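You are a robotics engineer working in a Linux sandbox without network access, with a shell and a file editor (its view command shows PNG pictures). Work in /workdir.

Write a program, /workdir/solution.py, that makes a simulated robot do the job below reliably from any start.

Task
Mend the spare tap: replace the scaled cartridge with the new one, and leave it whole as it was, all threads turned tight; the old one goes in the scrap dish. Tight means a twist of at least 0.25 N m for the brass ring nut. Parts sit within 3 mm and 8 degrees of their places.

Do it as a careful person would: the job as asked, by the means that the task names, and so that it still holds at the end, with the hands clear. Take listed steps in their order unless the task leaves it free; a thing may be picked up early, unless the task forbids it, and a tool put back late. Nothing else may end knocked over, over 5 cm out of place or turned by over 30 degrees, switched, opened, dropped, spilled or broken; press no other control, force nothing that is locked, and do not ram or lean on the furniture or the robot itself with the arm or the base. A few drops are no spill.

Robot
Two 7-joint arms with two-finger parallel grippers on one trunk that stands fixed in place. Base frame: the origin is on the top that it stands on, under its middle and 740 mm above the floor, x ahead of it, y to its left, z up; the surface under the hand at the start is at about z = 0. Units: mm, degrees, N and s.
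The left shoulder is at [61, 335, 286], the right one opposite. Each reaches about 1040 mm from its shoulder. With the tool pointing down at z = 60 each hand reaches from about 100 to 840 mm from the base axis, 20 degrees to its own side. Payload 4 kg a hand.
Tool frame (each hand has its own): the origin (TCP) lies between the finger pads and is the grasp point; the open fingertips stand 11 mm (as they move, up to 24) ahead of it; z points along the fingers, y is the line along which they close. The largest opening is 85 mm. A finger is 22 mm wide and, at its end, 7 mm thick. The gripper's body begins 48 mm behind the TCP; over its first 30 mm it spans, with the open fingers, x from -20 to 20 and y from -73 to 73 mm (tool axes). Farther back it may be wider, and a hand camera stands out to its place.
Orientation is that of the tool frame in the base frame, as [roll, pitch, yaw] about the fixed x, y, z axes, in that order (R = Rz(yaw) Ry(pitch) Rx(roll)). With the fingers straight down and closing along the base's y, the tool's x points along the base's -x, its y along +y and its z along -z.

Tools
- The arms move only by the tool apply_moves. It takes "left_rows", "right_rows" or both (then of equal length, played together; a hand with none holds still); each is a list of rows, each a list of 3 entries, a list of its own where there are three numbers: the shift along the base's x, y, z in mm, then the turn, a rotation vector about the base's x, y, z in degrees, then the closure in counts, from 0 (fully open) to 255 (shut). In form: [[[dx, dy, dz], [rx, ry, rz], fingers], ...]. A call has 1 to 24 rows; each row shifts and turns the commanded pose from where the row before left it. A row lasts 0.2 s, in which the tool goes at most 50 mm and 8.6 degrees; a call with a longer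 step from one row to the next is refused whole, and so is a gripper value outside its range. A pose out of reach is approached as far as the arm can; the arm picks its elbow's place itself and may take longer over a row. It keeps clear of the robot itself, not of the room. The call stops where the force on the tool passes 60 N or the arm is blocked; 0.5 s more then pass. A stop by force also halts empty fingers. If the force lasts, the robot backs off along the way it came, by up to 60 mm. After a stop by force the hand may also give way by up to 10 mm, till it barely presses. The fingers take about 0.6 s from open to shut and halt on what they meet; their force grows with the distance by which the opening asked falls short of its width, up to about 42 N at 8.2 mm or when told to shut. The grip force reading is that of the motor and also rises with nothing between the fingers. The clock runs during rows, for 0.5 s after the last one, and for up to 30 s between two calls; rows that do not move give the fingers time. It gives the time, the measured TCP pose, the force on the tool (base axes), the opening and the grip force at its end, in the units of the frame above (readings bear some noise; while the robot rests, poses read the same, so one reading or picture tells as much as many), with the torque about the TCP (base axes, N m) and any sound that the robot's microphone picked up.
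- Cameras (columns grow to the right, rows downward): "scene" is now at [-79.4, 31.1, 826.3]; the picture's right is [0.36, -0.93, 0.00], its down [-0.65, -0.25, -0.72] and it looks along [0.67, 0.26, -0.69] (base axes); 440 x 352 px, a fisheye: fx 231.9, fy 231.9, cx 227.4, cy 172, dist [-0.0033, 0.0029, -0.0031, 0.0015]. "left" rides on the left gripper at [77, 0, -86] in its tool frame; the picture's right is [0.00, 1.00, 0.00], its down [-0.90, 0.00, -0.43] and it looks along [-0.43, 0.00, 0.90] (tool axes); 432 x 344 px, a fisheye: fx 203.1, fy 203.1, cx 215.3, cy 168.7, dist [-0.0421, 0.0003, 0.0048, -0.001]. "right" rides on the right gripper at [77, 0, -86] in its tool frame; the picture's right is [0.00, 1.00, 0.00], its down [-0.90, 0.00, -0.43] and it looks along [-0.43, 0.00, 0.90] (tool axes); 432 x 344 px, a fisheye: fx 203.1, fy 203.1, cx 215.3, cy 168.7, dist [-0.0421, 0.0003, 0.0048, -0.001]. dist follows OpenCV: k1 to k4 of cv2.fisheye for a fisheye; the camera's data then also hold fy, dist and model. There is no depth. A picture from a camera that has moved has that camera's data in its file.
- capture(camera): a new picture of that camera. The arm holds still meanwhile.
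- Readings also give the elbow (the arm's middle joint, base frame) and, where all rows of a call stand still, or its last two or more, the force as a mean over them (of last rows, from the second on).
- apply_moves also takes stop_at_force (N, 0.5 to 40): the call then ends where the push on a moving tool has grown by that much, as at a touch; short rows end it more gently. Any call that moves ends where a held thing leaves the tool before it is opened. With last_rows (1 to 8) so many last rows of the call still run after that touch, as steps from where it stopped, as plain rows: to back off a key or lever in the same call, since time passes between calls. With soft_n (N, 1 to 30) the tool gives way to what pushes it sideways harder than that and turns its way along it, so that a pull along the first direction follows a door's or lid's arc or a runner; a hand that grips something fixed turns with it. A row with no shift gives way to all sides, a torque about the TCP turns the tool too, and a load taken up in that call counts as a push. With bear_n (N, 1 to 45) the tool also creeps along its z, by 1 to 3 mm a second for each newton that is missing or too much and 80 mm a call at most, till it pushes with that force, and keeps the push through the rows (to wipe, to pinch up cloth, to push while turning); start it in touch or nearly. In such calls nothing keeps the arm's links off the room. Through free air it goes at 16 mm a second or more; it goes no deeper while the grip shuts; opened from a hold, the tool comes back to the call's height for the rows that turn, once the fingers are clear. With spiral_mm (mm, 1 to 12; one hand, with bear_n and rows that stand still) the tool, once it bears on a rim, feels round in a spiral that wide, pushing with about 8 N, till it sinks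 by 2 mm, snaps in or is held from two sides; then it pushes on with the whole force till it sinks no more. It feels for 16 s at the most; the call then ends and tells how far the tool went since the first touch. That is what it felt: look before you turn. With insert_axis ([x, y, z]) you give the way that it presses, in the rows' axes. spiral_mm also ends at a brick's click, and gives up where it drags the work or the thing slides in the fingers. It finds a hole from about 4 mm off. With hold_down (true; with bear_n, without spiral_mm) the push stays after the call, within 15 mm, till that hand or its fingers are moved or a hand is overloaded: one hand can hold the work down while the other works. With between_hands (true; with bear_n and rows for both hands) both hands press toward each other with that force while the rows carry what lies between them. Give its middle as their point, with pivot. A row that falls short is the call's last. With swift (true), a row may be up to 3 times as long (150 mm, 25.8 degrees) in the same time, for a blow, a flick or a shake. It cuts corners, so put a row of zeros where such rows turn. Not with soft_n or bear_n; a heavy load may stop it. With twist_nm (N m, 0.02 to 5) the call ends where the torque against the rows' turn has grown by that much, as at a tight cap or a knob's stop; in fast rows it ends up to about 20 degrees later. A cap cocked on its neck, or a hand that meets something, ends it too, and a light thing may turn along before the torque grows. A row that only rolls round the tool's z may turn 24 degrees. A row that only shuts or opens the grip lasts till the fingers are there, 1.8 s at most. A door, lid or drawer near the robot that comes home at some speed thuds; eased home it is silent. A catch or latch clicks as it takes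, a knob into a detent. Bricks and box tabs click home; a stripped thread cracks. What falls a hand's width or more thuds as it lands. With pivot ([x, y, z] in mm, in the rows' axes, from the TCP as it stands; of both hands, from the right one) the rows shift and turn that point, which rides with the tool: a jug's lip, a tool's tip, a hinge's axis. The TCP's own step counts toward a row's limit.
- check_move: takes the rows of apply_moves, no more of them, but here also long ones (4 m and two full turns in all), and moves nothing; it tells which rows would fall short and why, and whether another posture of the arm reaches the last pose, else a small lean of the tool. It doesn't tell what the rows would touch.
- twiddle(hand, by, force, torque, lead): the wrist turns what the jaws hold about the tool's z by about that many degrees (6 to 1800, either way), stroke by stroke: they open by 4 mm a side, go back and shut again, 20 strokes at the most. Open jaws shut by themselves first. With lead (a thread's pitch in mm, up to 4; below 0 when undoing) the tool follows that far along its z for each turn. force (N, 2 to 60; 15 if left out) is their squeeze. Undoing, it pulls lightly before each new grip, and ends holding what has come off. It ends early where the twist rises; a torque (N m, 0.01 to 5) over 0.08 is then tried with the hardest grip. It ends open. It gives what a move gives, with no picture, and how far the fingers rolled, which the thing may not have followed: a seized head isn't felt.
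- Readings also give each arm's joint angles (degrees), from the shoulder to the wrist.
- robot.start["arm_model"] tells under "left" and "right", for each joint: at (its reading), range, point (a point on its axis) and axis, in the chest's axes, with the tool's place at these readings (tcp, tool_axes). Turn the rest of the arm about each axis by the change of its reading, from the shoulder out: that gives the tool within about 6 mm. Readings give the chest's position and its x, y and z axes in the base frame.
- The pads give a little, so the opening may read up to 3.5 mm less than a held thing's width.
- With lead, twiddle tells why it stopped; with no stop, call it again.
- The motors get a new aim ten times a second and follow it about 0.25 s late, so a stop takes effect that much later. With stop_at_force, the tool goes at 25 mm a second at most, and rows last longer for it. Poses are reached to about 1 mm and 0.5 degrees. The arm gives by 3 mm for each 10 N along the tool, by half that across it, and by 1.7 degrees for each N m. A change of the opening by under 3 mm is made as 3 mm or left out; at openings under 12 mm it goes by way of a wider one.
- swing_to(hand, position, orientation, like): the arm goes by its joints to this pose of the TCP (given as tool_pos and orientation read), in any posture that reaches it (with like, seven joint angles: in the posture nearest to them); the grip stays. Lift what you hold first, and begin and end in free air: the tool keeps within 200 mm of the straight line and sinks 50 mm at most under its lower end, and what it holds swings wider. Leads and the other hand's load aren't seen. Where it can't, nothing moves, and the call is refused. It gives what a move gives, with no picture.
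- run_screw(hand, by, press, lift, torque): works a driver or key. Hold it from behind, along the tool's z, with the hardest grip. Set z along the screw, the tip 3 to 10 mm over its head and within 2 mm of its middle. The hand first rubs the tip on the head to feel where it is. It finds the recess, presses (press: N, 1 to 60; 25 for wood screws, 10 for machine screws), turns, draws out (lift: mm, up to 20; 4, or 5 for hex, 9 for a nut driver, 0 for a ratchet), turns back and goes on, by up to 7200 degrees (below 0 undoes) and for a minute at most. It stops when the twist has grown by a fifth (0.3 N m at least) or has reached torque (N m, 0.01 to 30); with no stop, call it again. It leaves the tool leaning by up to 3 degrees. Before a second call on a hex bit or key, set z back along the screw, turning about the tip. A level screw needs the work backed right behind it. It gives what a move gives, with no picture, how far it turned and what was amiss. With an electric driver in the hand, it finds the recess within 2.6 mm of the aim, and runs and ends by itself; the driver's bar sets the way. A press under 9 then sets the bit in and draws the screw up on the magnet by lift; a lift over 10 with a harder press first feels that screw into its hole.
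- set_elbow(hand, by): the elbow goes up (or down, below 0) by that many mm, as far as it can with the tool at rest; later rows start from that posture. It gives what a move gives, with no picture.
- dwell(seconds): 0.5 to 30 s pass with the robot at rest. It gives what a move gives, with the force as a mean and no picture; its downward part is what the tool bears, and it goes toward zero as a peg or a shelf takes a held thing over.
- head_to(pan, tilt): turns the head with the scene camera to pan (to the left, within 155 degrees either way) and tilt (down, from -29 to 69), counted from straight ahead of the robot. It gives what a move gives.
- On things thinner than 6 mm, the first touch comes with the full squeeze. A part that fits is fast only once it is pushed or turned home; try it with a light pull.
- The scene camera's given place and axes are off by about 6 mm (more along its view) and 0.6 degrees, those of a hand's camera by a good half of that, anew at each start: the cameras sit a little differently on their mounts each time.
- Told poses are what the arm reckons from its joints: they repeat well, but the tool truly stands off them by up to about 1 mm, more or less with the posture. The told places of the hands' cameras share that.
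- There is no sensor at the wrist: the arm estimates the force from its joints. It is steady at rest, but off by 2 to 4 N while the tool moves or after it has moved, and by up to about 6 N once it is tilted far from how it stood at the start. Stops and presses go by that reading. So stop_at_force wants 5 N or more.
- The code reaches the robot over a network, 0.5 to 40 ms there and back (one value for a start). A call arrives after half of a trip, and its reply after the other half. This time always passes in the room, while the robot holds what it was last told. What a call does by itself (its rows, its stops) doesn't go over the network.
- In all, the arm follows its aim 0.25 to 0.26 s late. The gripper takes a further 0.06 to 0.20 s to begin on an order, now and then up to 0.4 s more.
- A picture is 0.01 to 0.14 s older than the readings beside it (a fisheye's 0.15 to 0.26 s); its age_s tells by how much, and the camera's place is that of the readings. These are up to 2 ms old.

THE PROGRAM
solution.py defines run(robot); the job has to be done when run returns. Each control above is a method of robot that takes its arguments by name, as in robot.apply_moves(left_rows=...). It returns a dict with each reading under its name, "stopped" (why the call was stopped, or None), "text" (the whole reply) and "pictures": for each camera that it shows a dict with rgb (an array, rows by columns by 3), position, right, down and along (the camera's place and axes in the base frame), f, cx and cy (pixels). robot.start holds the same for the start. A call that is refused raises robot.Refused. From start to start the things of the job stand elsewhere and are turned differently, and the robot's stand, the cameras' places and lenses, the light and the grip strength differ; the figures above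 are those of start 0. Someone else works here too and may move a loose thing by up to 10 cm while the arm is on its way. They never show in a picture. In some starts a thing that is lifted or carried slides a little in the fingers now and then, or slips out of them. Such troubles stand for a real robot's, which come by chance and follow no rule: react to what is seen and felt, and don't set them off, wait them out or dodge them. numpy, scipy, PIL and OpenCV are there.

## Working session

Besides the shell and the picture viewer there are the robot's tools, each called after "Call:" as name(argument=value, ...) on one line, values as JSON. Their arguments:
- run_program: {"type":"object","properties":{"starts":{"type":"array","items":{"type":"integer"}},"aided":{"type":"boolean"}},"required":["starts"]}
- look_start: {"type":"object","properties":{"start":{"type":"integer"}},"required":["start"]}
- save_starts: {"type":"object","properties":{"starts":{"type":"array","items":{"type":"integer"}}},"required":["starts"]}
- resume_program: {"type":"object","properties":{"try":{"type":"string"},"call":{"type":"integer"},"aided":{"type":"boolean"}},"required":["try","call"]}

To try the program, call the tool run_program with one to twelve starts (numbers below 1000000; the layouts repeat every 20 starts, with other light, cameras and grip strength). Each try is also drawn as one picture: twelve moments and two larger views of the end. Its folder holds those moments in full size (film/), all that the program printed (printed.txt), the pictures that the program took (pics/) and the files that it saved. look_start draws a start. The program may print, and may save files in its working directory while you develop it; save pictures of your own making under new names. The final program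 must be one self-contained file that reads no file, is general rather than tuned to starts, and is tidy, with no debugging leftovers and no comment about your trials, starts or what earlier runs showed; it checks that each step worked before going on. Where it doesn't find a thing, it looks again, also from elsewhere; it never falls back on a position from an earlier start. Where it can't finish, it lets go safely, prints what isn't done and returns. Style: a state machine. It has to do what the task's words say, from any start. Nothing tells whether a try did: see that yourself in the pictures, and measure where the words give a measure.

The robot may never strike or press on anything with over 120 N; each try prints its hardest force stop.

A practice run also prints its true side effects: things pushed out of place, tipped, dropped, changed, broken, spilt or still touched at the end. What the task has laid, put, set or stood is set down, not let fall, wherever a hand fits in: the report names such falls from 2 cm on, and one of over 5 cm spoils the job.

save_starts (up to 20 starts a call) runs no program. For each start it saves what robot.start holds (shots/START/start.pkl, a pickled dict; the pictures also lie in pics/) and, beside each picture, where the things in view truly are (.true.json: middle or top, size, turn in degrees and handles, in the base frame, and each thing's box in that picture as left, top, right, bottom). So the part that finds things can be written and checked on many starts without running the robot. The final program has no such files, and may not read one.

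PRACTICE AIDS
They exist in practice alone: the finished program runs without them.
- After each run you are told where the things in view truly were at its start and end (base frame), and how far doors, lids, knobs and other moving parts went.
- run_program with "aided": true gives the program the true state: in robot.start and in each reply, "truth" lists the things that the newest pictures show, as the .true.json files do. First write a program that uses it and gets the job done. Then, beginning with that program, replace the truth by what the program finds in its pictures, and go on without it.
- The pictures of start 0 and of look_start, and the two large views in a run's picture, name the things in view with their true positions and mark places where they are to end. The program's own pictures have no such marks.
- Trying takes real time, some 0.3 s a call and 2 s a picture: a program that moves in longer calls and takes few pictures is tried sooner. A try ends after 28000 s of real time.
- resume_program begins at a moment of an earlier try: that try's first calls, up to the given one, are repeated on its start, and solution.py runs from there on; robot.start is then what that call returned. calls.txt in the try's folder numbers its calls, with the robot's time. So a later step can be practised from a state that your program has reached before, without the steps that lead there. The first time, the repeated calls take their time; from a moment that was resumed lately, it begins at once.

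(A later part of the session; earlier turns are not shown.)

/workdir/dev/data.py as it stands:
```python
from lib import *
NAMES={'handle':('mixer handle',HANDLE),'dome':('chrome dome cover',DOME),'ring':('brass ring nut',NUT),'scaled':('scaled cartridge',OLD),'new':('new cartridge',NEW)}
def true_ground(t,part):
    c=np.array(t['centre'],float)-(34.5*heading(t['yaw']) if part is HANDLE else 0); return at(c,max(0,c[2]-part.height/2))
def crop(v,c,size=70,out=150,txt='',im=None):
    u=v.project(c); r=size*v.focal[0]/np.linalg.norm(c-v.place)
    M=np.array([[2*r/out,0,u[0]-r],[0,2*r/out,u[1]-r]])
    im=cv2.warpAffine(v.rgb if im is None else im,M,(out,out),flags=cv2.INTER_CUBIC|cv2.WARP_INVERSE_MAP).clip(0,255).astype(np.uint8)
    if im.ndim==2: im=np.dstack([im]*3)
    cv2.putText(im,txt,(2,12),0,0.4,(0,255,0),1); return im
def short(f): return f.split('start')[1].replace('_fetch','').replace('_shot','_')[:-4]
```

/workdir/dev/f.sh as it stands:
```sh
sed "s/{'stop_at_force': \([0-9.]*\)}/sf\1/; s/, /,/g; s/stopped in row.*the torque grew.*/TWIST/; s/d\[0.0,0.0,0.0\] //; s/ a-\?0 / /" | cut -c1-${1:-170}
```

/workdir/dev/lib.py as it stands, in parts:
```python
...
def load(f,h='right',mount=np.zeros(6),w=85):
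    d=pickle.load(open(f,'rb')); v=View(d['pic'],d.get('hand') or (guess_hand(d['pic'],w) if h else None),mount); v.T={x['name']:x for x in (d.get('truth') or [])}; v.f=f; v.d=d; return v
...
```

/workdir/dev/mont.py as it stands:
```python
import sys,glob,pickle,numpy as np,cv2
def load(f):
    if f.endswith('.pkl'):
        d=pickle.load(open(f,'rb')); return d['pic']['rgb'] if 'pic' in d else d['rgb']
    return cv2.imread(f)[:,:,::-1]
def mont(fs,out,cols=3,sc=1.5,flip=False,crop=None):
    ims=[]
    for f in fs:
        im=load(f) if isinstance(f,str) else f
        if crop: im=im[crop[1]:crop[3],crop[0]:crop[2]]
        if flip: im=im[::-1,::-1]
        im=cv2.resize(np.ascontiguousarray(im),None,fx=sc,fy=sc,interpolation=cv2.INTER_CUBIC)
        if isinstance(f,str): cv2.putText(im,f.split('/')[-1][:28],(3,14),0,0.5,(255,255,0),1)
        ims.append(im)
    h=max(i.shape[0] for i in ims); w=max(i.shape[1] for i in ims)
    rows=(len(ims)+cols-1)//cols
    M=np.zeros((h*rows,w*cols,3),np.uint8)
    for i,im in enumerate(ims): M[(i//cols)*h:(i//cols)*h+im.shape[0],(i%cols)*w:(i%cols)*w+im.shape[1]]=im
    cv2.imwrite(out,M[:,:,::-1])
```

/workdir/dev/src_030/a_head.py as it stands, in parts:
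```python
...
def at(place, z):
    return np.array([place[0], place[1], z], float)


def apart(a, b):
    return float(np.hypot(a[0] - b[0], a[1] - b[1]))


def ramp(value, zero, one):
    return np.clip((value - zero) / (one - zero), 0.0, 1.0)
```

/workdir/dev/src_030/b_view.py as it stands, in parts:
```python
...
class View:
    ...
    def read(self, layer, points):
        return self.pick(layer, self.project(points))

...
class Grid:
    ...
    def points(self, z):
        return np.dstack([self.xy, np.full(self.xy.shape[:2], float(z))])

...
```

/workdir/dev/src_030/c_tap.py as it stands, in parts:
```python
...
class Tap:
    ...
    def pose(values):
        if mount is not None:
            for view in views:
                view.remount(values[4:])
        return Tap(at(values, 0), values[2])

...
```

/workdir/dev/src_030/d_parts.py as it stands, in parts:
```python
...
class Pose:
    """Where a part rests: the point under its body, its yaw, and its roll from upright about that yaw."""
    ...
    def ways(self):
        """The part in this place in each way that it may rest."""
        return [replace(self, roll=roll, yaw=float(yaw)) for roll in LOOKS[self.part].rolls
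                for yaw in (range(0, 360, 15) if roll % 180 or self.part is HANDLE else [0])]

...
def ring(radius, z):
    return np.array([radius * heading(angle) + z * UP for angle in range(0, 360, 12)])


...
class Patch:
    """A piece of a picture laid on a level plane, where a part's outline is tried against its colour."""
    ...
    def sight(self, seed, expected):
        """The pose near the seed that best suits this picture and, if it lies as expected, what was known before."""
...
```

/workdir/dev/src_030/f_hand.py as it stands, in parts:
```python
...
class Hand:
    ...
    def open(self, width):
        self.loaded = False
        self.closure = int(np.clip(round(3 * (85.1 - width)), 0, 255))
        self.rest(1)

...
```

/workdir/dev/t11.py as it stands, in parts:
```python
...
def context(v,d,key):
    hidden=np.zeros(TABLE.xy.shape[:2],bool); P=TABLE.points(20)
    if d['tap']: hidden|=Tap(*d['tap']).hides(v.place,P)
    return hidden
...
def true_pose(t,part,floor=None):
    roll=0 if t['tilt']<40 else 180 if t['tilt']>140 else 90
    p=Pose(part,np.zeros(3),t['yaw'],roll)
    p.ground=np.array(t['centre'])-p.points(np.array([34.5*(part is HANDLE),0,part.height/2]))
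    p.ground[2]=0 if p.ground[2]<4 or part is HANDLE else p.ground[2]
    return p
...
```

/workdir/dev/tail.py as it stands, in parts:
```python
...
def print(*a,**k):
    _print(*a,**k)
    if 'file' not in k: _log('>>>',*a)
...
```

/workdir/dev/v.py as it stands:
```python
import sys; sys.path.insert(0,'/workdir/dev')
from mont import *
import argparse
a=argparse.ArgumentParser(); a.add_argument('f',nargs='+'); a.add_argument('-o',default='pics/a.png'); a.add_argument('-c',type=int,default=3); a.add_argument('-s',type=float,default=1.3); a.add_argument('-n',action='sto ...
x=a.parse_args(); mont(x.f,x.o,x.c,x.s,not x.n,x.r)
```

```bash
cd /workdir && sed -n "607,690p" runs/030_start315/log.txt | bash dev/f.sh 190; grep -c "does not go on" runs/0[23]*/log.txt | grep -v ":0"
```

```text
>>> fetch (ring nut): the part slipped out of the fingers
569 928 recover:ring g207  p [505.9,-445.2,138.3] F [0.8,-0.6,-0.5] Tz 0.15 w 15.9 j [-24,32,-14,38]  
570 929.0 ELBOW [259.8,-424.9,643.9] [261.1,-425.1,642.8] [-0.1  0.1 -0.1] None []
571 930 recover:ring d[0.0,0.0,76.7] g207  p [505.5,-444.9,215.5] F [1.0,-0.6,-1.9] Tz 0.1 w 15.9 j [-25,26,-14,39]  
572 932 search:ring g0  p [505.7,-444.9,215.4] F [0.8,-0.5,-1.7] Tz 0.09 w 85.2 j [-25,26,-14,39]  
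573 932.5 ELBOW [225.8,-412.0,664.0] [225.8,-412.0,664.0] [0. 0. 0.] None []
574 934 search:ring d[-73.2,89.5,56.1] a37 g0  p [432.3,-355.6,271.3] F [0.4,-1.5,-0.5] Tz 0.08 w 85.2 j [-25,13,-26,66]  
575 936 search:ring d[-73.2,89.5,56.1] a37 g0  p [359.2,-265.8,327.7] F [1.8,0.5,-0.3] Tz 0.17 w 85.2 j [-22,1,-34,93]  
576 937 search:ring d[-29.3,35.8,22.4] a15 g0  p [330.5,-230.5,349.5] F [2.2,-1.2,-1.0] Tz -0.01 w 85.2 j [-19,-3,-36,103]  
   TRUE ring nut [506.0,-446.0,13.0] yaw -3.0 tilt 180
   FOUND ring nut [([497.4,-436.6,0.0],37,90,0.69),([497.2,-436.6,0.0],36,90,0.69),([503.5,-444.4,0.0],0,0,0.6)] 0.8s
579 939 fetch:ring g24  p [330.5,-230.6,349.3] F [2.5,-1.1,-1.5] Tz -0.05 w 77.1 j [-19,-3,-36,103]  
580 941 fetch:ring d[34.8,-42.9,-28.0] a-36 g24  p [365.2,-273.9,321.2] F [0.6,-0.7,-0.7] Tz 0.28 w 77.1 j [-22,2,-32,73]  
581 942 fetch:ring d[34.8,-42.9,-28.0] a-36 g24  p [400.7,-316.5,293.1] F [0.2,0.8,-2.2] Tz 0.22 w 77.1 j [-22,8,-27,42]  
582 944 fetch:ring d[34.8,-42.9,-28.0] a-36 g24  p [436.1,-359.2,265.9] F [1.0,-0.4,1.4] Tz 0.21 w 77.1 j [-23,14,-23,10]  
583 946 fetch:ring d[34.8,-42.9,-28.0] a-36 g24  p [470.7,-402.4,237.3] F [0.6,-0.6,-1.9] Tz 0.18 w 77.1 j [-21,20,-14,-19]  
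584 947 fetch:ring d[27.8,-34.3,-22.4] a-29 g24  p [499.2,-437.0,214.8] F [2.0,1.7,-2.8] Tz 0.31 w 77.1 j [-18,25,-6,-41]  
585 948 fetch:ring g24  p [498.1,-437.0,214.9] F [1.5,0.9,-2.0] Tz 0.31 w 77.1 j [-18,25,-6,-41]  
   TRUE ring nut [506.0,-446.0,13.0] yaw -3.0 tilt 180
   FOUND ring nut [([507.4,-448.5,0.0],0,0,0.52),([403.6,-528.4,8.0],102,90,0.34),([380.3,-421.5,8.0],117,90,0.25)] 1.2s
588 950 fetch:ring g24  p [498.1,-437.0,214.8] F [1.5,0.9,-2.1] Tz 0.3 w 77.1 j [-18,25,-6,-41]  
589 951 fetch:ring d[9.3,-11.5,0.2] a-6 g24  p [508.3,-448.4,215.0] F [2.3,1.5,-1.8] Tz 0.19 w 77.1 j [-18,26,-4,-46]  
   TRUE ring nut [506.0,-446.0,13.0] yaw -3.0 tilt 180
   FOUND ring nut [([505.5,-444.8,0.0],0,180,0.65),([505.1,-444.4,0.0],0,180,0.65),([505.2,-444.6,0.0],0,180,0.65)] 1.2s
592 954 fetch:ring g24  p [508.3,-448.4,215.1] F [2.3,1.5,-1.8] Tz 0.2 w 77.1 j [-18,26,-4,-46]  
593 955 fetch:ring d[-2.8,3.6,-0.1] g24  p [505.2,-445.1,215.1] F [2.7,-0.1,-1.8] Tz 0.27 w 77.1 j [-18,25,-4,-46]  
   TRUE ring nut [506.0,-446.0,13.0] yaw -3.0 tilt 180
   FOUND ring nut [([505.5,-444.8,0.0],0,180,0.69),([507.8,-448.3,0.0],0,0,0.67),([403.0,-529.5,8.0],107,90,0.33)] 1.1s
595 958 fetch:ring d[0.3,0.3,-144.1] g24  p [505.5,-444.0,71.4] F [0.0,-0.1,-2.4] Tz 0.24 w 77.1 j [-16,38,-3,-47]  
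596 958 fetch:ring g24  p [505.5,-443.9,71.4] F [-0.2,-0.1,-2.4] Tz 0.25 w 77.1 j [-16,38,-3,-47]  
   TRUE ring nut [506.0,-446.0,13.0] yaw -3.0 tilt 180
   FOUND ring nut [([504.8,-445.3,0.0],0,180,0.94),([504.9,-445.4,0.0],0,180,0.93),([428.4,-528.7,8.0],25,90,0.28)] 1.0s
598 960.2 ELBOW [304.0,-406.9,620.1] [304.0,-406.9,620.1] [0. 0. 0.] None []
599 961 fetch:ring d[-0.7,-1.4,0.0] g24  p [505.2,-446.0,71.2] F [0.6,-0.3,-0.8] Tz 0.16 w 77.1 j [-17,38,-3,-46]  
600 964 fetch:ring d[0.0,0.0,-46.2] g24 sf7.0 p [505.1,-446.2,25.5] F [2.7,-0.4,-1.6] Tz 0.31 w 77.1 j [-17,43,-4,-47]  
   TRUE ring nut [506.0,-446.0,13.0] yaw -3.0 tilt 180
   FOUND ring nut [([504.8,-446.6,0.0],0,180,0.92),([504.6,-446.5,0.0],0,180,0.92),([418.3,-523.1,8.0],105,90,0.43)] 0.8s
602 966 fetch:ring g255  p [505.3,-446.2,25.6] F [3.2,-0.8,-1.6] Tz 0.29 w 46.5 j [-17,43,-4,-47]  
603 967 fetch:ring g66  p [505.3,-446.2,25.6] F [3.3,-0.8,-1.6] Tz 0.28 w 63.6 j [-17,43,-4,-47]  
604 968.2 ELBOW [330.9,-419.9,595.0] [330.9,-419.9,595.0] [-0.1  0.  -0.1] None []
605 970 fetch:ring a75 g66  p [505.4,-445.8,25.0] F [1.1,-0.3,-1.1] Tz 0.26 w 63.6 j [-30,46,-24,7]  
606 970.8 ELBOW [316.1,-483.9,582.0] [319.1,-468.1,587.0] [-0.4  0.4  0. ] None []
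607 972 fetch:ring a15 g66  p [505.3,-446.0,25.5] F [0.8,2.0,-0.9] Tz 0.12 w 63.6 j [-29,45,-22,23]  
608 973 fetch:ring g255  p [505.2,-445.6,25.3] F [1.1,1.9,-0.9] Tz 0.22 w 46.5 j [-29,45,-22,23]  
609 974.3 ELBOW [316.0,-480.8,584.0] [321.8,-455.2,589.9] [ 0.1 -0.2  0. ] None []
610 976 fetch:ring d[0.0,0.0,118.6] g255  p [504.6,-445.4,144.5] F [1.5,-1.1,-1.9] Tz 0.13 w 46.5 j [-27,32,-19,35]  
611 977.3 ELBOW [254.2,-437.0,644.0] [266.0,-386.0,648.0] [ 0.1 -0.1 -0.8] None []
612 978 fetch:ring d[0.0,0.0,71.1] g255  p [504.5,-445.4,215.1] F [0.9,-0.1,-3.0] Tz 0.12 w 46.5 j [-14,25,1,47]  
614 981 stand_up:ring d[-8.8,16.8,-0.0] a-36 g255  p [496.0,-428.7,215.5] F [1.1,0.0,-2.8] Tz 0.11 w 46.5 j [-7,24,9,12]  
615 983 stand_up:ring d[-8.8,16.8,-0.0] a-36 g255  p [487.0,-411.7,215.4] F [-0.2,-1.3,-1.8] Tz 0.16 w 46.5 j [1,22,17,-23]  
616 984 stand_up:ring d[-8.8,16.8,-0.0] a-36 g255  p [477.6,-394.6,214.7] F [1.1,0.9,-1.9] Tz 0.27 w 46.5 j [9,22,25,-58]  
617 986 stand_up:ring d[-8.8,16.8,-0.0] a-36 g255  p [468.9,-377.7,214.8] F [1.2,0.3,-0.9] Tz 0.24 w 46.5 j [17,21,32,-93]  
618 987 stand_up:ring d[-5.3,10.1,-0.0] a-22 g255  p [463.7,-367.1,215.0] F [0.3,-0.2,-1.8] Tz 0.24 w 46.5 j [24,21,40,-113]  
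619 990 stand_up:ring d[0.2,-0.6,-107.1] g255  p [463.2,-367.8,108.6] F [2.2,0.6,-2.7] Tz 0.26 w 46.5 j [18,31,34,-105]  
620 991 stand_up:ring d[0.1,-0.3,-42.9] g255  p [463.6,-367.9,66.0] F [1.3,0.4,-3.5] Tz 0.4 w 46.5 j [16,36,31,-102]  
621 996 stand_up:ring d[0.0,0.0,-48.0] g255 sf6.0 p [463.9,-367.7,28.1] F [0.1,0.5,-0.8] Tz 0.42 w 46.5 j [13,40,27,-98] STOP 
622 997 stand_up:ring d[0.0,0.0,-28.1] g255 sf6.0 p [463.9,-367.7,28.1] F [1.1,0.4,-0.8] Tz 0.38 w 46.5 j [13,40,27,-98] STOP 
623 998 stand_up:ring g68  p [464.0,-367.7,28.1] F [1.7,0.4,-1.0] Tz 0.38 w 62.7 j [13,40,27,-98]  
624 1000 stand_up:ring d[-6.5,-6.7,-2.1] g68  p [457.2,-370.7,26.0] F [1.5,1.4,0.0] Tz 0.3 w 62.7 j [-55,49,-39,-37] STOP ['the right upper arm leant on something,up to 158 N','stopped in ro
>>> stand_up (ring nut): the arm was stopped: stopped in row 5 (right hand): the arm was blocked (upper arm on something outside); the commanded pose is now the measured one
625 1001 recover:ring g19  p [457.5,-370.7,26.0] F [1.5,2.0,0.5] Tz 0.29 w 78.9 j [-55,49,-39,-37]  ['the right upper arm leant on something,up to 46 N']
626 1003.6 ELBOW [234.1,-591.9,565.0] [279.8,-499.9,601.1] [ 0.   0.  -0.1] None []
627 1005 recover:ring d[0.0,0.0,118.1] g19  p [456.9,-371.0,144.1] F [2.5,0.3,-0.1] Tz 0.25 w 78.9 j [-31,23,-1,-54]  
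628 1006.0 ELBOW [196.1,-419.1,674.2] [197.0,-420.1,674.2] [-0.1  0.1 -0.3] None []
629 1007 recover:ring d[0.0,0.0,70.9] g19  p [456.3,-371.3,214.3] F [0.2,2.0,-0.8] Tz 0.15 w 78.9 j [-30,14,2,-66]  
631 1008 fetch:ring g24  p [456.5,-371.2,214.1] F [-0.2,2.1,-0.5] Tz 0.15 w 78.9 j [-30,14,2,-66]  
632 1010 fetch:ring g24  p [456.6,-370.9,214.4] F [0.7,0.7,-0.5] Tz 0.24 w 78.9 j [8,18,19,-121]  
633 1011 fetch:ring d[4.6,1.8,0.4] a34 g24  p [461.2,-369.2,215.3] F [0.9,0.6,-0.5] Tz 0.26 w 78.9 j [3,18,12,-90]  
634 1013 fetch:ring d[2.8,1.1,0.2] a20 g24  p [464.3,-367.7,215.4] F [0.0,0.9,0.0] Tz 0.25 w 78.9 j [1,19,8,-71]  
   FOUND ring nut [([463.4,-366.1,0.0],0,180,0.68),([463.4,-366.7,0.0],0,180,0.68),([359.3,-405.4,8.0],15,90,0.25)] 0.9s
636 1015 fetch:ring d[-0.9,1.6,-144.4] g24  p [463.4,-366.2,70.5] F [1.2,1.3,-0.8] Tz 0.32 w 78.9 j [0,33,7,-69]  
637 1016 fetch:ring g24  p [463.4,-366.1,70.8] F [1.2,1.4,-0.8] Tz 0.32 w 78.9 j [0,33,7,-69]  
   FOUND ring nut [([462.9,-368.0,0.0],0,180,0.81),([462.8,-367.9,0.0],0,180,0.8),([383.5,-446.5,8.0],85,90,0.28)] 1.0s
639 1018 fetch:ring d[-0.5,-1.9,0.0] g24  p [463.1,-367.9,70.8] F [1.9,0.2,-1.8] Tz 0.2 w 78.9 j [-1,33,6,-68]  
640 1021 fetch:ring d[0.0,0.0,-45.8] g24 sf7.0 p [463.2,-368.3,25.2] F [1.6,-0.6,-2.1] Tz 0.33 w 78.9 j [-2,38,5,-66]  
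   FOUND ring nut [([462.9,-367.7,0.0],0,180,0.88),([462.9,-368.0,0.0],0,180,0.88),([377.2,-444.6,8.0],78,90,0.37)] 1.1s
642 1024 fetch:ring g255  p [463.1,-368.2,25.6] F [0.8,-0.3,-1.8] Tz 0.31 w 47.1 j [-2,38,5,-66]  
643 1025 fetch:ring g66  p [463.1,-368.2,25.5] F [1.0,-0.2,-2.0] Tz 0.31 w 63.3 j [-2,38,5,-66]  
644 1026 fetch:ring a75 g66  p [463.5,-368.1,25.5] F [-0.2,1.0,-1.0] Tz 0.19 w 63.3 j [-15,40,-14,-17]  
645 1027.0 ELBOW [316.8,-406.0,610.0] [316.8,-406.0,610.0] [-0.1  0.  -0.1] None []
646 1028 fetch:ring a15 g66  p [463.0,-368.0,25.0] F [0.4,1.0,-1.3] Tz 0.3 w 63.3 j [-18,40,-18,-7]  
647 1029 fetch:ring g255  p [463.2,-368.0,25.3] F [0.0,-0.2,-1.4] Tz 0.16 w 47.1 j [-18,40,-18,-6]  
648 1030.6 ELBOW [315.9,-421.0,607.0] [318.2,-390.0,613.1] [0. 0. 0.] None []
649 1032 fetch:ring d[0.0,0.0,118.6] g255  p [462.5,-367.8,144.2] F [0.2,-0.2,-4.6] Tz 0.05 w 47.1 j [-15,26,-13,9]  
runs/030_start315/log.txt:6
```

```bash
cd /workdir && export PYTHONPATH=dev:$PYTHONPATH && rm -f pics/a.png && ls runs/030_start315/*ring*.pkl | tr '\n' ' ' | sed 's/runs.030_start315.//g'; cd runs/030_start315; python3 ../../dev/v.py v25*fetch_ring.pkl v287* v291* v295* v334* v337* v340* -c 3 -s 2 -r 100 30 332 262 -o ../../pics/a.png
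```

```text
v069_take_off_ring.pkl v071_take_off_ring.pkl v073_take_off_ring.pkl v251_fetch_ring.pkl v254_fetch_ring.pkl v257_fetch_ring.pkl v274_search_ring.pkl v283_fetch_ring.pkl v287_fetch_ring.pkl v291_fetch_ring.pkl v295_fetch_ring.pkl v310_offer_ring.pkl v312_offer_ring.pkl v334_fetch_ring.pkl v337_fetch_ring.pkl v340_fetch_ring.pkl v353_offer_ring.pkl v355_offer_ring.pkl v376_fetch_ring.pkl v379_fetch_ring.pkl v382_fetch_ring.pkl v395_offer_ring.pkl v397_offer_ring.pkl v419_fetch_ring.pkl v422_fetch_ring.pkl v425_fetch_ring.pkl v438_offer_ring.pkl v440_offer_ring.pkl v461_fetch_ring.pkl v464_fetch_ring.pkl v467_fetch_ring.pkl v479_offer_ring.pkl v481_offer_ring.pkl v503_fetch_ring.pkl v506_fetch_ring.pkl v509_fetch_ring.pkl v521_offer_ring.pkl v523_offer_ring.pkl v545_fetch_ring.pkl v548_fetch_ring.pkl v554_fetch_ring.pkl v557_fetch_ring.pkl v560_fetch_ring.pkl v577_search_ring.pkl v586_fetch_ring.pkl v590_fetch_ring.pkl v594_fetch_ring.pkl v597_fetch_ring.pkl v601_fetch_ring.pkl v635_fetch_ring.pkl v638_fetch_ring.pkl v641_fetch_ring.pkl v673_fetch_ring.pkl v676_fetch_ring.pkl v679_fetch_ring.pkl 
```

View /workdir/pics/a.png

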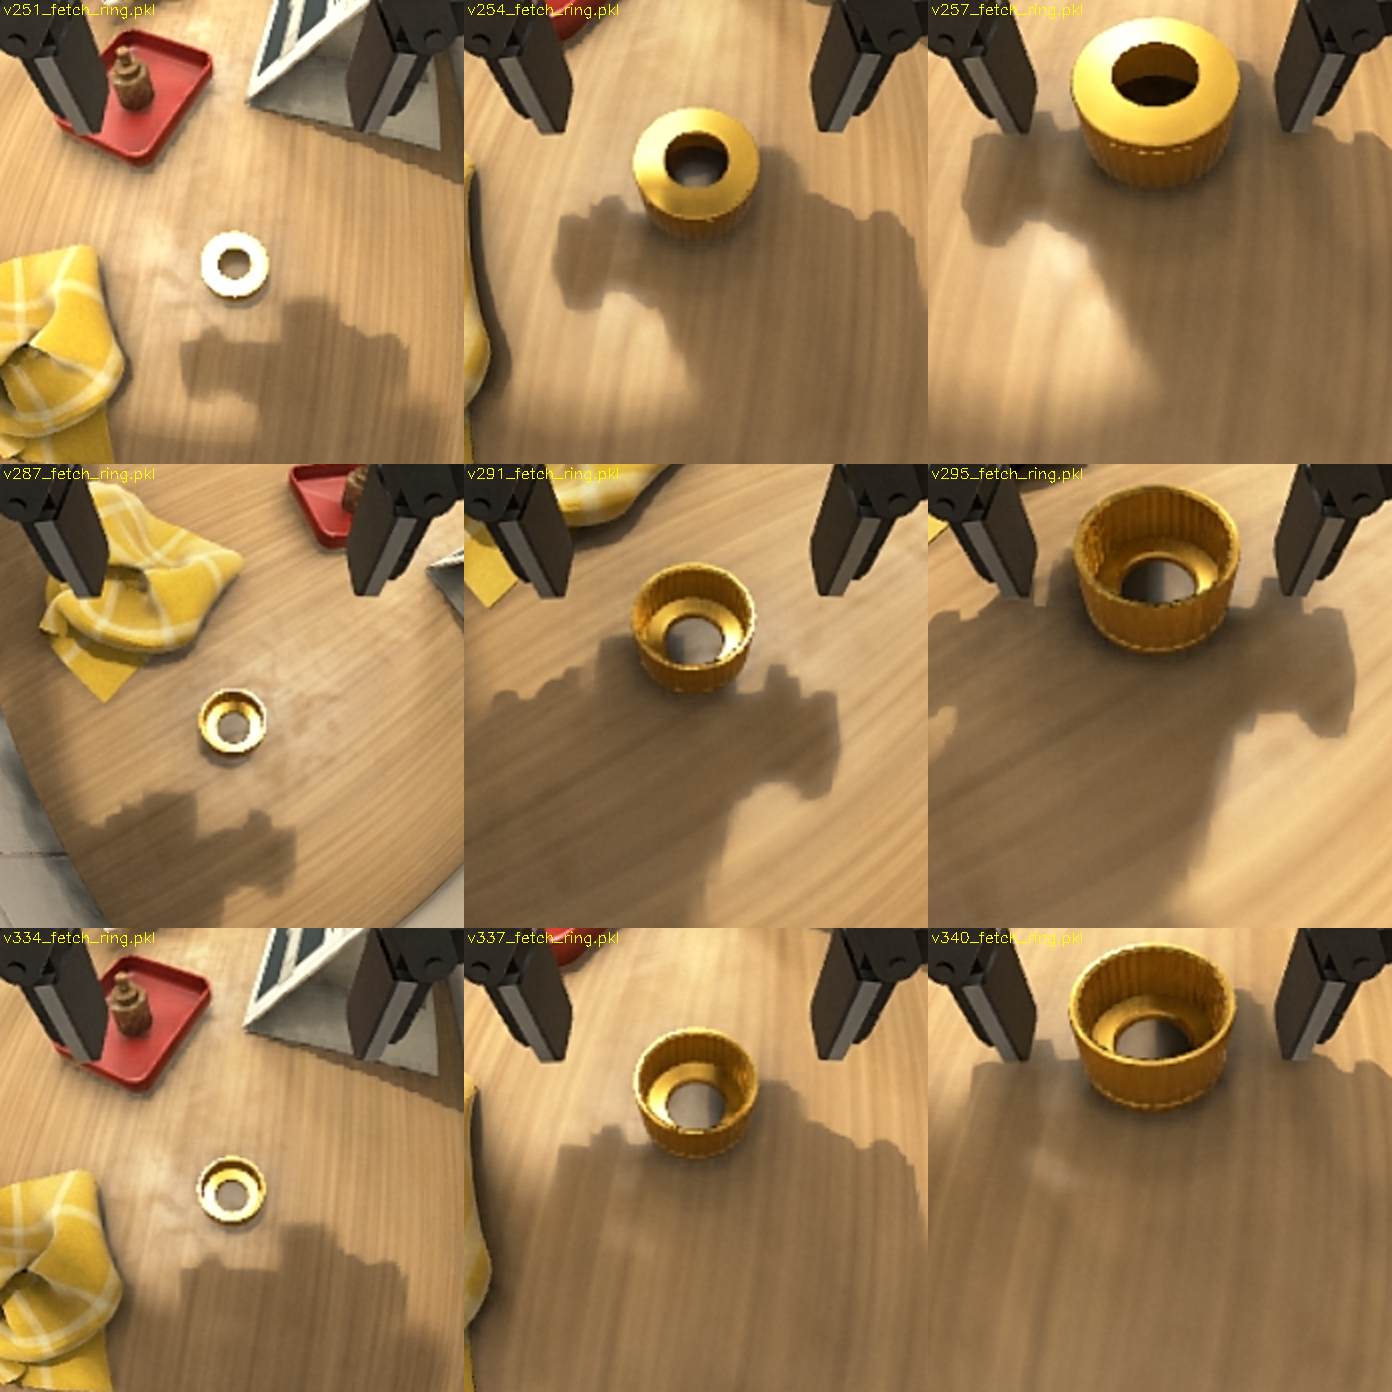

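```bash
cd /workdir && export PYTHONPATH=dev:$PYTHONPATH && cat dev/t31.py; python3 - <<'E'
import glob,pickle,collections
S=collections.defaultdict(dict)
for r in sorted(glob.glob('runs/0[23]*_start*')):
    s=int(r.split('start')[1])%20
    if 'coarse filter' in S[s]: continue
    for f in sorted(glob.glob(r+'/v*survey*.pkl')):
        for t in pickle.load(open(f,'rb')).get('truth') or []:
            if t['name'] in('coarse filter','yellow tea towel') : S[s][t['name']]=[round(x) for x in t['centre'][:2]]
for s in sorted(S): print(s,S[s])
E
grep -h "leant" runs/0[23]*/log.txt | sed 's/.*leant/leant/' | cut -c1-50 | sort | uniq -c; python3 dev/t31.py 'runs/030_*'
```

```text
import re,glob,sys,numpy as np
for r in sorted(glob.glob(sys.argv[1])):
    rows=[]
    try: L=open(r+'/log.txt').read().split('\n')
    except: continue
    for l in L:
        m=re.match(r'(\d+) \d+ (\S+) d.* p \[(.*?)\].* j \[(.*?)\]',l)
        if not m or m[2]=='L': continue
        j=np.radians([float(x) for x in m[4].split(',')]); p=[round(float(x)) for x in m[3].split(',')]
        rows.append((round(-335+420*np.sin(j[1])*np.sin(j[0])),int(m[1]),m[2],p,round(286+420*np.cos(j[1]))))
    if not rows: continue
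    Y=np.array([x[0] for x in rows])
    print(r[5:],min(rows),'n<-430',(Y<-430).sum(),'n<-480',(Y<-480).sum(),'minz',min(x[4] for x in rows),'LEANT' if any('leant' in l for l in L) else '')
0 {'coarse filter': [35, -105]}
1 {}
2 {'yellow tea towel': [246, -487]}
3 {'yellow tea towel': [246, -487]}
4 {'coarse filter': [35, -105]}
5 {'coarse filter': [35, -155]}
6 {'coarse filter': [35, -155]}
7 {'coarse filter': [-15, -155]}
8 {'coarse filter': [-15, -105]}
9 {'coarse filter': [35, -155]}
10 {'coarse filter': [35, -105]}
11 {'coarse filter': [35, -105]}
12 {'coarse filter': [-15, -155]}
13 {'yellow tea towel': [246, -487]}
14 {'yellow tea towel': [246, -487]}
15 {'coarse filter': [-15, -105]}
16 {'coarse filter': [35, -105]}
17 {'coarse filter': [35, -205]}
18 {'coarse filter': [-15, -105]}
19 {'coarse filter': [35, -105]}
      1 leant on something, up to 10 N', 'stops so far: 1'
      1 leant on something, up to 12 N', 'hardest press of
      1 leant on something, up to 128 N', 'stopped in row 
      1 leant on something, up to 13 N', 'hardest press of
      1 leant on something, up to 156 N', 'stopped in row 
      1 leant on something, up to 158 N', 'stopped in row 
      1 leant on something, up to 25 N', 'hardest press of
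      1 leant on something, up to 26 N', 'hardest press of
      1 leant on something, up to 31 N', 'stops so far: 1'
      1 leant on something, up to 32 N', 'stops so far: 2'
      1 leant on something, up to 33 N', 'hardest press of
      1 leant on something, up to 37 N', 'hardest press of
      1 leant on something, up to 45 N', 'hardest press of
      1 leant on something, up to 46 N']
      1 leant on something, up to 5 N', 'hardest press of 
      1 leant on something, up to 6 N']
      1 leant on something, up to 77 N', 'hardest press of
      1 leant on something, up to 86 N', 'hardest press of
      1 leant on something, up to 9 N', 'stops so far: 1']
030_start302 (-413, 400, 'fetch:handle', [440, -345, 216], 681) n<-430 0 n<-480 0 minz 443 
030_start312 (-407, 298, 'fetch:dome', [404, -335, 32], 626) n<-430 0 n<-480 0 minz 527 
030_start313 (-495, 221, 'fetch:ring', [464, -466, 26], 593) n<-430 5 n<-480 3 minz 509 
030_start314 (-458, 300, 'fetch:dome', [429, -371, 33], 608) n<-430 1 n<-480 0 minz 490 
030_start315 (-595, 624, 'stand_up:ring', [457, -371, 26], 562) n<-430 24 n<-480 11 minz 477 LEANT
030_start316 (-491, 407, 'fetch:dome', [524, -407, 32], 567) n<-430 1 n<-480 1 minz 380 
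030_start317 (-469, 217, 'fetch:ring', [489, -451, 26], 593) n<-430 3 n<-480 0 minz 395 
030_start318 (-494, 296, 'fetch:dome', [488, -442, 32], 588) n<-430 6 n<-480 1 minz 457 
030_start319 (-411, 198, 'fetch:ring', [238, -126, 215], 634) n<-430 0 n<-480 0 minz 443 
030_start321 (-369, 141, 'scrap:scaled', [290, -304, 214], 704) n<-430 0 n<-480 0 minz 409 
030_start323 (-440, 308, 'fetch:handle', [359, -284, 215], 683) n<-430 1 n<-480 0 minz 509 
030_start325 (-432, 299, 'fetch:dome', [251, -141, 215], 617) n<-430 1 n<-480 0 minz 457 
```

```bash
cd /workdir && cat dev/t35.py dev/t11.py | head -90; grep -h "TRUE ring nut" runs/0[23]*/log.txt | awk '{print $6,$NF}' | sort | uniq -c | sort -k3,3n | head -30;  grep -h "TRUE dome" runs/0[23]*/log.txt | awk '{print $6,$NF}' | sort | uniq -c | sort -k3,3n | head -30
```

```text
# replay sequences with fusion.  args: shard nshards
from t11 import *
import collections
out=[]; sh,ns=int(sys.argv[1]),int(sys.argv[2]); pat=sys.argv[3] if len(sys.argv)>3 else 'runs/02[3-9]_start*'
for r in sorted(glob.glob(pat))[sh::ns]:
    prev={}; cnt=collections.Counter()
    for f in sorted(glob.glob(r+'/v*fetch*.pkl')+glob.glob(r+'/v*search*.pkl'),key=lambda f:int(os.path.basename(f)[1:].split('_')[0])):
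        d=pickle.load(open(f,'rb'))
        if d['load']: continue
        key=f.split('_')[-1][:-4]; name,part=NAMES[key]; t={x['name']:x for x in d['truth'] or []}.get(name)
        if not t or t['centre'][2]>60: continue
        p=true_pose(t,part); tk=(key,tuple(np.round(np.array(t['centre'])/4)),p.roll)
        v=load(f,mount=d['mount'])
        if 'fetch' in f and apart(v.hand[0],p.ground)>80 or not v.shows(p.middle): continue
        cnt[tk]+=1; cnt[key]+=1
        if cnt[tk]>7 or cnt[key]>40 or p.roll==0 and part in (NEW,NUT,DOME) and cnt[key]<4 and int(r.split('start')[1])%3: continue
        hid=context(v,d,0); fl=table_of(r).floor; t0=time.process_time()
        exp=prev[key][1] if key in prev and prev[key][0]==tk else None
        Q=sorted(find_poses(v,part,hid,TABLE.disc(p.ground,130),fl,exp),key=lambda q:-q.score)
        q=Q[0] if Q else None
        prev[key]=(tk,q if q and q.score>0.33 else None)
        ok=q and apart(q.ground,p.ground)<10
        out.append((f,key,p.roll,bool(exp),v.hand[0][2],q and (q.roll,(q.ground-p.ground)[:2],wrap(q.yaw-p.yaw),q.score),time.process_time()-t0))
    pickle.dump(out,open(f'dev/t35_{sh}.pkl','wb'))
print('done')
from data import *
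_T={}
def table_of(r):
    if r not in _T:
        s=int(r.split('start')[1])
        st=pickle.load(open(r+'/start.pkl','rb')) if os.path.exists(r+'/start.pkl') else start(s) if s<20 else None
        V=[View(st['pictures']['scene'])]+[View(st['pictures'][h],hand_of(st,h)) for h in('left','right')] if st else []
        W=[load(f) for f in sorted(glob.glob(r+'/v*survey*.pkl'))+sorted(glob.glob(r+'/v*calib*.pkl'))[-5:]]; _T[r]=Table(V+W,Tap(*W[-1].d['tap']))
    return _T[r]
def context(v,d,key):
    hidden=np.zeros(TABLE.xy.shape[:2],bool); P=TABLE.points(20)
    if d['tap']: hidden|=Tap(*d['tap']).hides(v.place,P)
    return hidden
def find_part(*a):
    Q=find_poses(*a); 
    if Q: Q[0].next=next((q.score for q in Q if q.roll!=Q[0].roll or apart(q.ground,Q[0].ground)>15),0)
    return Q[0] if Q else None
def true_pose(t,part,floor=None):
    roll=0 if t['tilt']<40 else 180 if t['tilt']>140 else 90
    p=Pose(part,np.zeros(3),t['yaw'],roll)
    p.ground=np.array(t['centre'])-p.points(np.array([34.5*(part is HANDLE),0,part.height/2]))
    p.ground[2]=0 if p.ground[2]<4 or part is HANDLE else p.ground[2]
    return p
def cases():
    for r in sorted(glob.glob('runs/020_start*'))+['runs/017_start1']+sorted(glob.glob('runs/02[2-9]_start*'))+sorted(glob.glob('runs/0[3-9]?_start*')):
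        for f in sorted(glob.glob(r+'/v*fetch*.pkl')+glob.glob(r+'/v*shot*.pkl')):
            if FILTER and not any(k in f for k in FILTER): continue
            d=pickle.load(open(f,'rb'))
            if d['load']: continue
            key=f.split('_')[-1][:-4]; name,part=NAMES[key]; t={x['name']:x for x in d['truth'] or []}.get(name)
            if r>'runs/023':
                if not t: continue
                p=true_pose(t,part)
            elif 'where' in d:
                w=d['where'][part.name]
                if isinstance(w,str): continue
                p=Pose(part,np.array(w[0]),w[1],w[2])
                if t:
                    if part is HANDLE: p.yaw=t['yaw']
                    p.ground[:2]+=(t['centre']-p.points(np.array([34.5*(part is HANDLE),0,part.height/2])))[:2]
            elif t: p=Pose(part,true_ground(t,part),t['yaw'],0)
            else: continue
            yield f,d,p,bool(t)
FILTER=[]
if __name__=='__main__':
    res=[]; FILTER=sys.argv[1:]
    for f,d,p,sure in cases():
        v=load(f,mount=d['mount']); t0=time.time(); r=os.path.dirname(f)
        q=find_part(v,p.part,context(v,d,0),TABLE.disc(p.ground,130),table_of(r).floor if r>'runs/02' else np.full(TABLE.xy.shape[:2],p.ground[2]))
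        e=q and (q.ground-p.ground)[:2]@np.array([v.hand[1][:2,0],v.hand[1][:2,1]]).T
        res.append((f,p,q,e,v.hand[0][2],time.time()-t0,sure))
    for part in (HANDLE,DOME,NUT,OLD,NEW):
      for roll in (0,90,180,270):
        for lo,hi in ((250,500),(150,250),(55,150),(0,55)):
            R=[r for r in res if r[1].part is part and r[1].roll==roll and lo<=r[4]<hi]
            if not R: continue
            ok=[r for r in R if r[2] and r[2].roll==roll and np.linalg.norm(r[3])<10]
            E=np.array([r[3] for r in ok]).reshape(-1,2); Y=np.array([wrap(r[2].yaw-r[1].yaw) for r in ok]) if part is HANDLE or roll==90 else np.zeros(1)
            print(part.name[:6],roll,'z',lo,f'{len(ok)}/{len(R)}',*((E.mean(0).round(1),np.abs(E).max(0).round(1),'yaw',np.abs(Y).max().round(),'dz',max(abs(r[2].ground[2]-r[1].ground[2]) for r in ok).round(),'sc',round(min(r[2].score for r in ok),2),round(np.median([r[2].score for r in ok]),2),'lead',round(min(r[2].score-r[2].next for r in ok),2)) if ok else ()),[(r[0][5:8]+':'+short(r[0]).split('_')[0],r[2] and (int(r[2].roll),int(np.linalg.norm(r[3])),round(r[2].score,2))) for r in R if not any(r is o for o in ok)][:4])
     20 113.0] 0
    174 13.0] 0
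    258 109.0] 0
      2 117.0] 17
      5 23.0] 90
      9 24.0] 90
     55 13.0] 180
     50 112.0] 0
    204 19.0] 0
    230 111.0] 0
     44 26.0] 90
     27 19.0] 180
```

```bash
cd /workdir && export PYTHONPATH=dev:$PYTHONPATH && cat > dev/t39.py <<'E'
# raw scores of each roll for nut and dome
from t11 import *
import collections
def build():
    out=[]
    for r in sorted(glob.glob('runs/02[3-9]_start*')+glob.glob('runs/03?_start*')):
        cnt=collections.Counter(); last={}
        for f in sorted(glob.glob(r+'/v*fetch_ring.pkl')+glob.glob(r+'/v*fetch_dome.pkl')):
            d=pickle.load(open(f,'rb')); key=f.split('_')[-1][:-4]; name,part=NAMES[key]; t={x['name']:x for x in d['truth'] or []}.get(name)
            if t and t['centre'][2]<60: p=true_pose(t,part)
            elif '030_start315' in f and key=='ring': w=d['where'][part.name]; p=Pose(part,w[0],0,180)
            else: continue
            if apart(d['hand'][0],p.ground)>80: continue
            cnt[key,p.roll]+=1
            if cnt[key,p.roll]>(3 if p.roll==0 else 24): continue
            out.append((f,key,p.ground,p.yaw,p.roll))
    return out
if not os.path.exists('dev/t39.pkl'): pickle.dump(build(),open('dev/t39.pkl','wb'))
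C=pickle.load(open('dev/t39.pkl','rb'))
def run(key,rolls=(0,180)):
    R=collections.defaultdict(list); rng=np.random.default_rng(0)
    for f,k,g,yaw,roll in C:
        if k!=key or roll not in rolls: continue
        part=NAMES[k][1]; d=pickle.load(open(f,'rb')); v=load(f,mount=d['mount']); z=v.hand[0][2]
        seed=Pose(part,g+at(rng.uniform(-3,3,2),0)); P=Patch(v,part,seed.ground,context(v,d,0))
        q=P.sight(seed,None); W=seed.ways(); s={r:max(e for w,e in zip(W,q.evidence) if w.roll==r) for r in(0,90,180)}
        R[roll,0 if z>150 else 1 if z>55 else 2].append((s[roll],s[roll]-max(s[r] for r in s if r!=roll),s[roll]-s[180-roll if roll!=90 else 0],f))
    for k in sorted(R):
        A=np.array([x[:3] for x in R[k]]); print(key,k,len(A),'score',np.percentile(A[:,0],[0,10,50]),'lead',np.percentile(A[:,1],[0,10,50]),'flip lead',np.percentile(A[:,2],[0,10,50]),short(min(R[k],key=lambda x:x[1])[3]),flush=True)
if __name__=='__main__': run(sys.argv[1],(0,90,180))
E
python3 -c "import t39"; (python3 dev/t39.py ring > dev/o0.txt & python3 dev/t39.py dome > dev/o1.txt; wait); cat dev/o0.txt dev/o1.txt
```

```text
ring (0, 0) 49 score [0.   0.6  0.81] lead [-0.    0.04  0.09] flip lead [-0.    0.04  0.09] 117/v225_ring
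ring (0, 1) 45 score [0.69 0.81 0.85] lead [0.16 0.19 0.23] flip lead [0.16 0.2  0.24] 317/v210_ring
ring (0, 2) 44 score [0.5  0.8  0.86] lead [0.05 0.19 0.22] flip lead [0.13 0.2  0.24] 317/v213_ring
ring (90, 0) 2 score [0.68 0.69 0.69] lead [0.17 0.17 0.18] flip lead [0.23 0.23 0.24] 112/v186_ring
ring (90, 1) 3 score [0.72 0.72 0.72] lead [0.09 0.1  0.17] flip lead [0.13 0.15 0.22] 112/v188_ring
ring (90, 2) 2 score [0.74 0.74 0.75] lead [0.16 0.16 0.17] flip lead [0.18 0.18 0.19] 11/v438_ring
ring (180, 0) 18 score [0.16 0.41 0.53] lead [-0.01  0.01  0.03] flip lead [-0.01  0.01  0.03] 315/v283_ring
ring (180, 1) 14 score [0.63 0.64 0.73] lead [0.06 0.07 0.13] flip lead [0.06 0.07 0.13] 315/v464_ring
ring (180, 2) 13 score [0.68 0.68 0.71] lead [0.05 0.08 0.1 ] flip lead [0.06 0.08 0.1 ] 112/v233_ring
dome (0, 0) 49 score [0.56 0.7  0.8 ] lead [0.02 0.1  0.17] flip lead [0.02 0.13 0.21] 310/v261_dome
dome (0, 1) 46 score [0.41 0.76 0.81] lead [0.06 0.22 0.29] flip lead [0.15 0.31 0.38] 11/v066_dome
dome (0, 2) 43 score [0.49 0.64 0.68] lead [0.13 0.19 0.23] flip lead [0.18 0.3  0.33] 110/v269_dome
dome (90, 0) 11 score [0.62 0.67 0.67] lead [0.16 0.16 0.21] flip lead [0.16 0.17 0.23] 109/v512_dome
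dome (90, 1) 1 score [0.62 0.62 0.62] lead [0.16 0.16 0.16] flip lead [0.29 0.29 0.29] 109/v514_dome
dome (90, 2) 1 score [0.63 0.63 0.63] lead [0.21 0.21 0.21] flip lead [0.28 0.28 0.28] 109/v517_dome
dome (180, 0) 4 score [0.69 0.7  0.78] lead [0.18 0.19 0.21] flip lead [0.18 0.19 0.27] 109/v095_dome
dome (180, 1) 4 score [0.55 0.56 0.67] lead [0.1  0.1  0.18] flip lead [0.12 0.13 0.27] 11/v085_dome
dome (180, 2) 4 score [0.46 0.47 0.5 ] lead [0.   0.01 0.02] flip lead [0.   0.03 0.1 ] 109/v100_dome
```

```bash
cd /workdir && export PYTHONPATH=dev:$PYTHONPATH && cat > dev/t40.py <<'E'
from t39 import *
import lib
V=sys.argv[1]
top=("shade", ring(15, 26), ring(10, 26))
M={'1':{0:top,180:top},'2':{0:top,180:("shade",ring(22.3,0),ring(18.5,0))},'3':{0:top,180:("shade",ring(22.3,0),ring(18.5,0))},'4':{0:top,180:("brass",ring(15,26),ring(10,26))}}[V]
SIGNED=V in '13'
def score(self,pose):
    cover, around = self.cover(pose); marked = 0.4
    if pose.roll in M:
        layer,*spots=M[pose.roll]
        high, low = self.view.read(getattr(self.view, layer), pose.points(np.array(spots)))
        marked = float(np.tanh((high-low if SIGNED else np.maximum(high - low, 0)) / 0.4).mean())
    outline = cv2.mean(self.inside, cover)[0] * (1 - cv2.mean(self.outside, around)[0]) ** 2
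    return outline * ramp(cv2.mean(self.shown, cover)[0], 0.05, 0.35) * (0.7 + 0.3 * marked)
Patch.score=score
print('variant',V); run('ring',(0,90,180))
E
(python3 dev/t40.py 1 > dev/o0.txt & python3 dev/t40.py 2 > dev/o1.txt; wait); cat dev/o0.txt dev/o1.txt; (python3 dev/t40.py 3 > dev/o0.txt & python3 dev/t40.py 4 > dev/o1.txt; wait); cat dev/o0.txt dev/o1.txt
```

```text
variant 1
ring (0, 0) 49 score [0.   0.6  0.81] lead [-0.    0.04  0.09] flip lead [-0.    0.04  0.09] 117/v225_ring
ring (0, 1) 45 score [0.69 0.81 0.85] lead [0.16 0.21 0.25] flip lead [0.17 0.22 0.27] 317/v210_ring
ring (0, 2) 44 score [0.5  0.8  0.86] lead [0.05 0.19 0.22] flip lead [0.13 0.26 0.31] 317/v213_ring
ring (90, 0) 2 score [0.68 0.69 0.69] lead [0.18 0.18 0.2 ] flip lead [0.31 0.31 0.31] 112/v186_ring
ring (90, 1) 3 score [0.72 0.72 0.72] lead [0.11 0.13 0.18] flip lead [0.17 0.18 0.25] 112/v188_ring
ring (90, 2) 2 score [0.74 0.74 0.75] lead [0.18 0.18 0.18] flip lead [0.18 0.19 0.2 ] 11/v438_ring
ring (180, 0) 18 score [0.16 0.41 0.52] lead [-0.02  0.    0.03] flip lead [-0.02  0.    0.03] 315/v283_ring
ring (180, 1) 14 score [0.55 0.57 0.7 ] lead [-0.    0.01  0.12] flip lead [0.02 0.03 0.17] 315/v379_ring
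ring (180, 2) 13 score [0.61 0.63 0.68] lead [0.01 0.03 0.07] flip lead [0.03 0.06 0.08] 315/v425_ring
variant 2
ring (0, 0) 49 score [0.   0.6  0.81] lead [-0.    0.15  0.22] flip lead [-0.    0.16  0.22] 117/v225_ring
ring (0, 1) 45 score [0.69 0.81 0.85] lead [0.15 0.18 0.24] flip lead [0.15 0.19 0.25] 310/v182_ring
ring (0, 2) 44 score [0.5  0.8  0.86] lead [0.05 0.13 0.22] flip lead [0.1  0.13 0.23] 317/v213_ring
ring (90, 0) 2 score [0.68 0.69 0.69] lead [0.16 0.17 0.18] flip lead [0.23 0.23 0.24] 112/v186_ring
ring (90, 1) 3 score [0.72 0.72 0.72] lead [0.11 0.13 0.19] flip lead [0.13 0.15 0.22] 112/v188_ring
ring (90, 2) 2 score [0.74 0.74 0.75] lead [0.18 0.18 0.19] flip lead [0.18 0.18 0.19] 112/v193_ring
ring (180, 0) 18 score [0.15 0.37 0.48] lead [-0.05 -0.04 -0.02] flip lead [-0.05 -0.04 -0.02] 315/v283_ring
ring (180, 1) 14 score [0.73 0.75 0.77] lead [0.06 0.15 0.2 ] flip lead [0.06 0.15 0.2 ] 315/v548_ring
ring (180, 2) 13 score [0.78 0.83 0.84] lead [0.15 0.2  0.24] flip lead [0.15 0.21 0.24] 11/v404_ring
variant 3
ring (0, 0) 49 score [0.   0.6  0.81] lead [-0.    0.15  0.26] flip lead [-0.    0.18  0.26] 117/v225_ring
ring (0, 1) 45 score [0.69 0.81 0.85] lead [0.15 0.18 0.25] flip lead [0.15 0.19 0.28] 310/v182_ring
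ring (0, 2) 44 score [0.5  0.8  0.86] lead [0.05 0.15 0.22] flip lead [0.1  0.15 0.26] 317/v213_ring
ring (90, 0) 2 score [0.68 0.69 0.69] lead [0.18 0.18 0.2 ] flip lead [0.31 0.31 0.31] 112/v186_ring
ring (90, 1) 3 score [0.72 0.72 0.72] lead [0.15 0.16 0.22] flip lead [0.17 0.18 0.25] 112/v188_ring
ring (90, 2) 2 score [0.74 0.74 0.75] lead [0.18 0.19 0.2 ] flip lead [0.18 0.19 0.2 ] 112/v193_ring
ring (180, 0) 18 score [0.14 0.37 0.45] lead [-0.11 -0.08 -0.04] flip lead [-0.11 -0.08 -0.04] 106/v208_ring
ring (180, 1) 14 score [0.69 0.71 0.74] lead [0.11 0.13 0.18] flip lead [0.11 0.13 0.23] 315/v548_ring
ring (180, 2) 13 score [0.76 0.8  0.84] lead [0.13 0.18 0.24] flip lead [0.14 0.19 0.25] 11/v404_ring
variant 4
ring (0, 0) 49 score [0.   0.6  0.81] lead [-0.    0.06  0.13] flip lead [-0.    0.06  0.13] 117/v225_ring
ring (0, 1) 45 score [0.69 0.81 0.85] lead [0.16 0.21 0.25] flip lead [0.19 0.22 0.26] 317/v210_ring
ring (0, 2) 44 score [0.5  0.8  0.86] lead [0.05 0.19 0.22] flip lead [0.16 0.22 0.25] 317/v213_ring
ring (90, 0) 2 score [0.68 0.69 0.69] lead [0.19 0.19 0.2 ] flip lead [0.23 0.23 0.24] 11/v433_ring
ring (90, 1) 3 score [0.72 0.72 0.72] lead [0.13 0.15 0.22] flip lead [0.13 0.15 0.22] 112/v188_ring
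ring (90, 2) 2 score [0.74 0.74 0.75] lead [0.18 0.18 0.19] flip lead [0.18 0.18 0.19] 112/v193_ring
ring (180, 0) 18 score [0.16 0.44 0.56] lead [0.   0.03 0.06] flip lead [0.   0.03 0.06] 112/v245_ring
ring (180, 1) 14 score [0.73 0.75 0.81] lead [0.15 0.16 0.21] flip lead [0.15 0.16 0.21] 315/v548_ring
ring (180, 2) 13 score [0.66 0.74 0.75] lead [0.03 0.11 0.14] flip lead [0.03 0.11 0.14] 112/v233_ring
```

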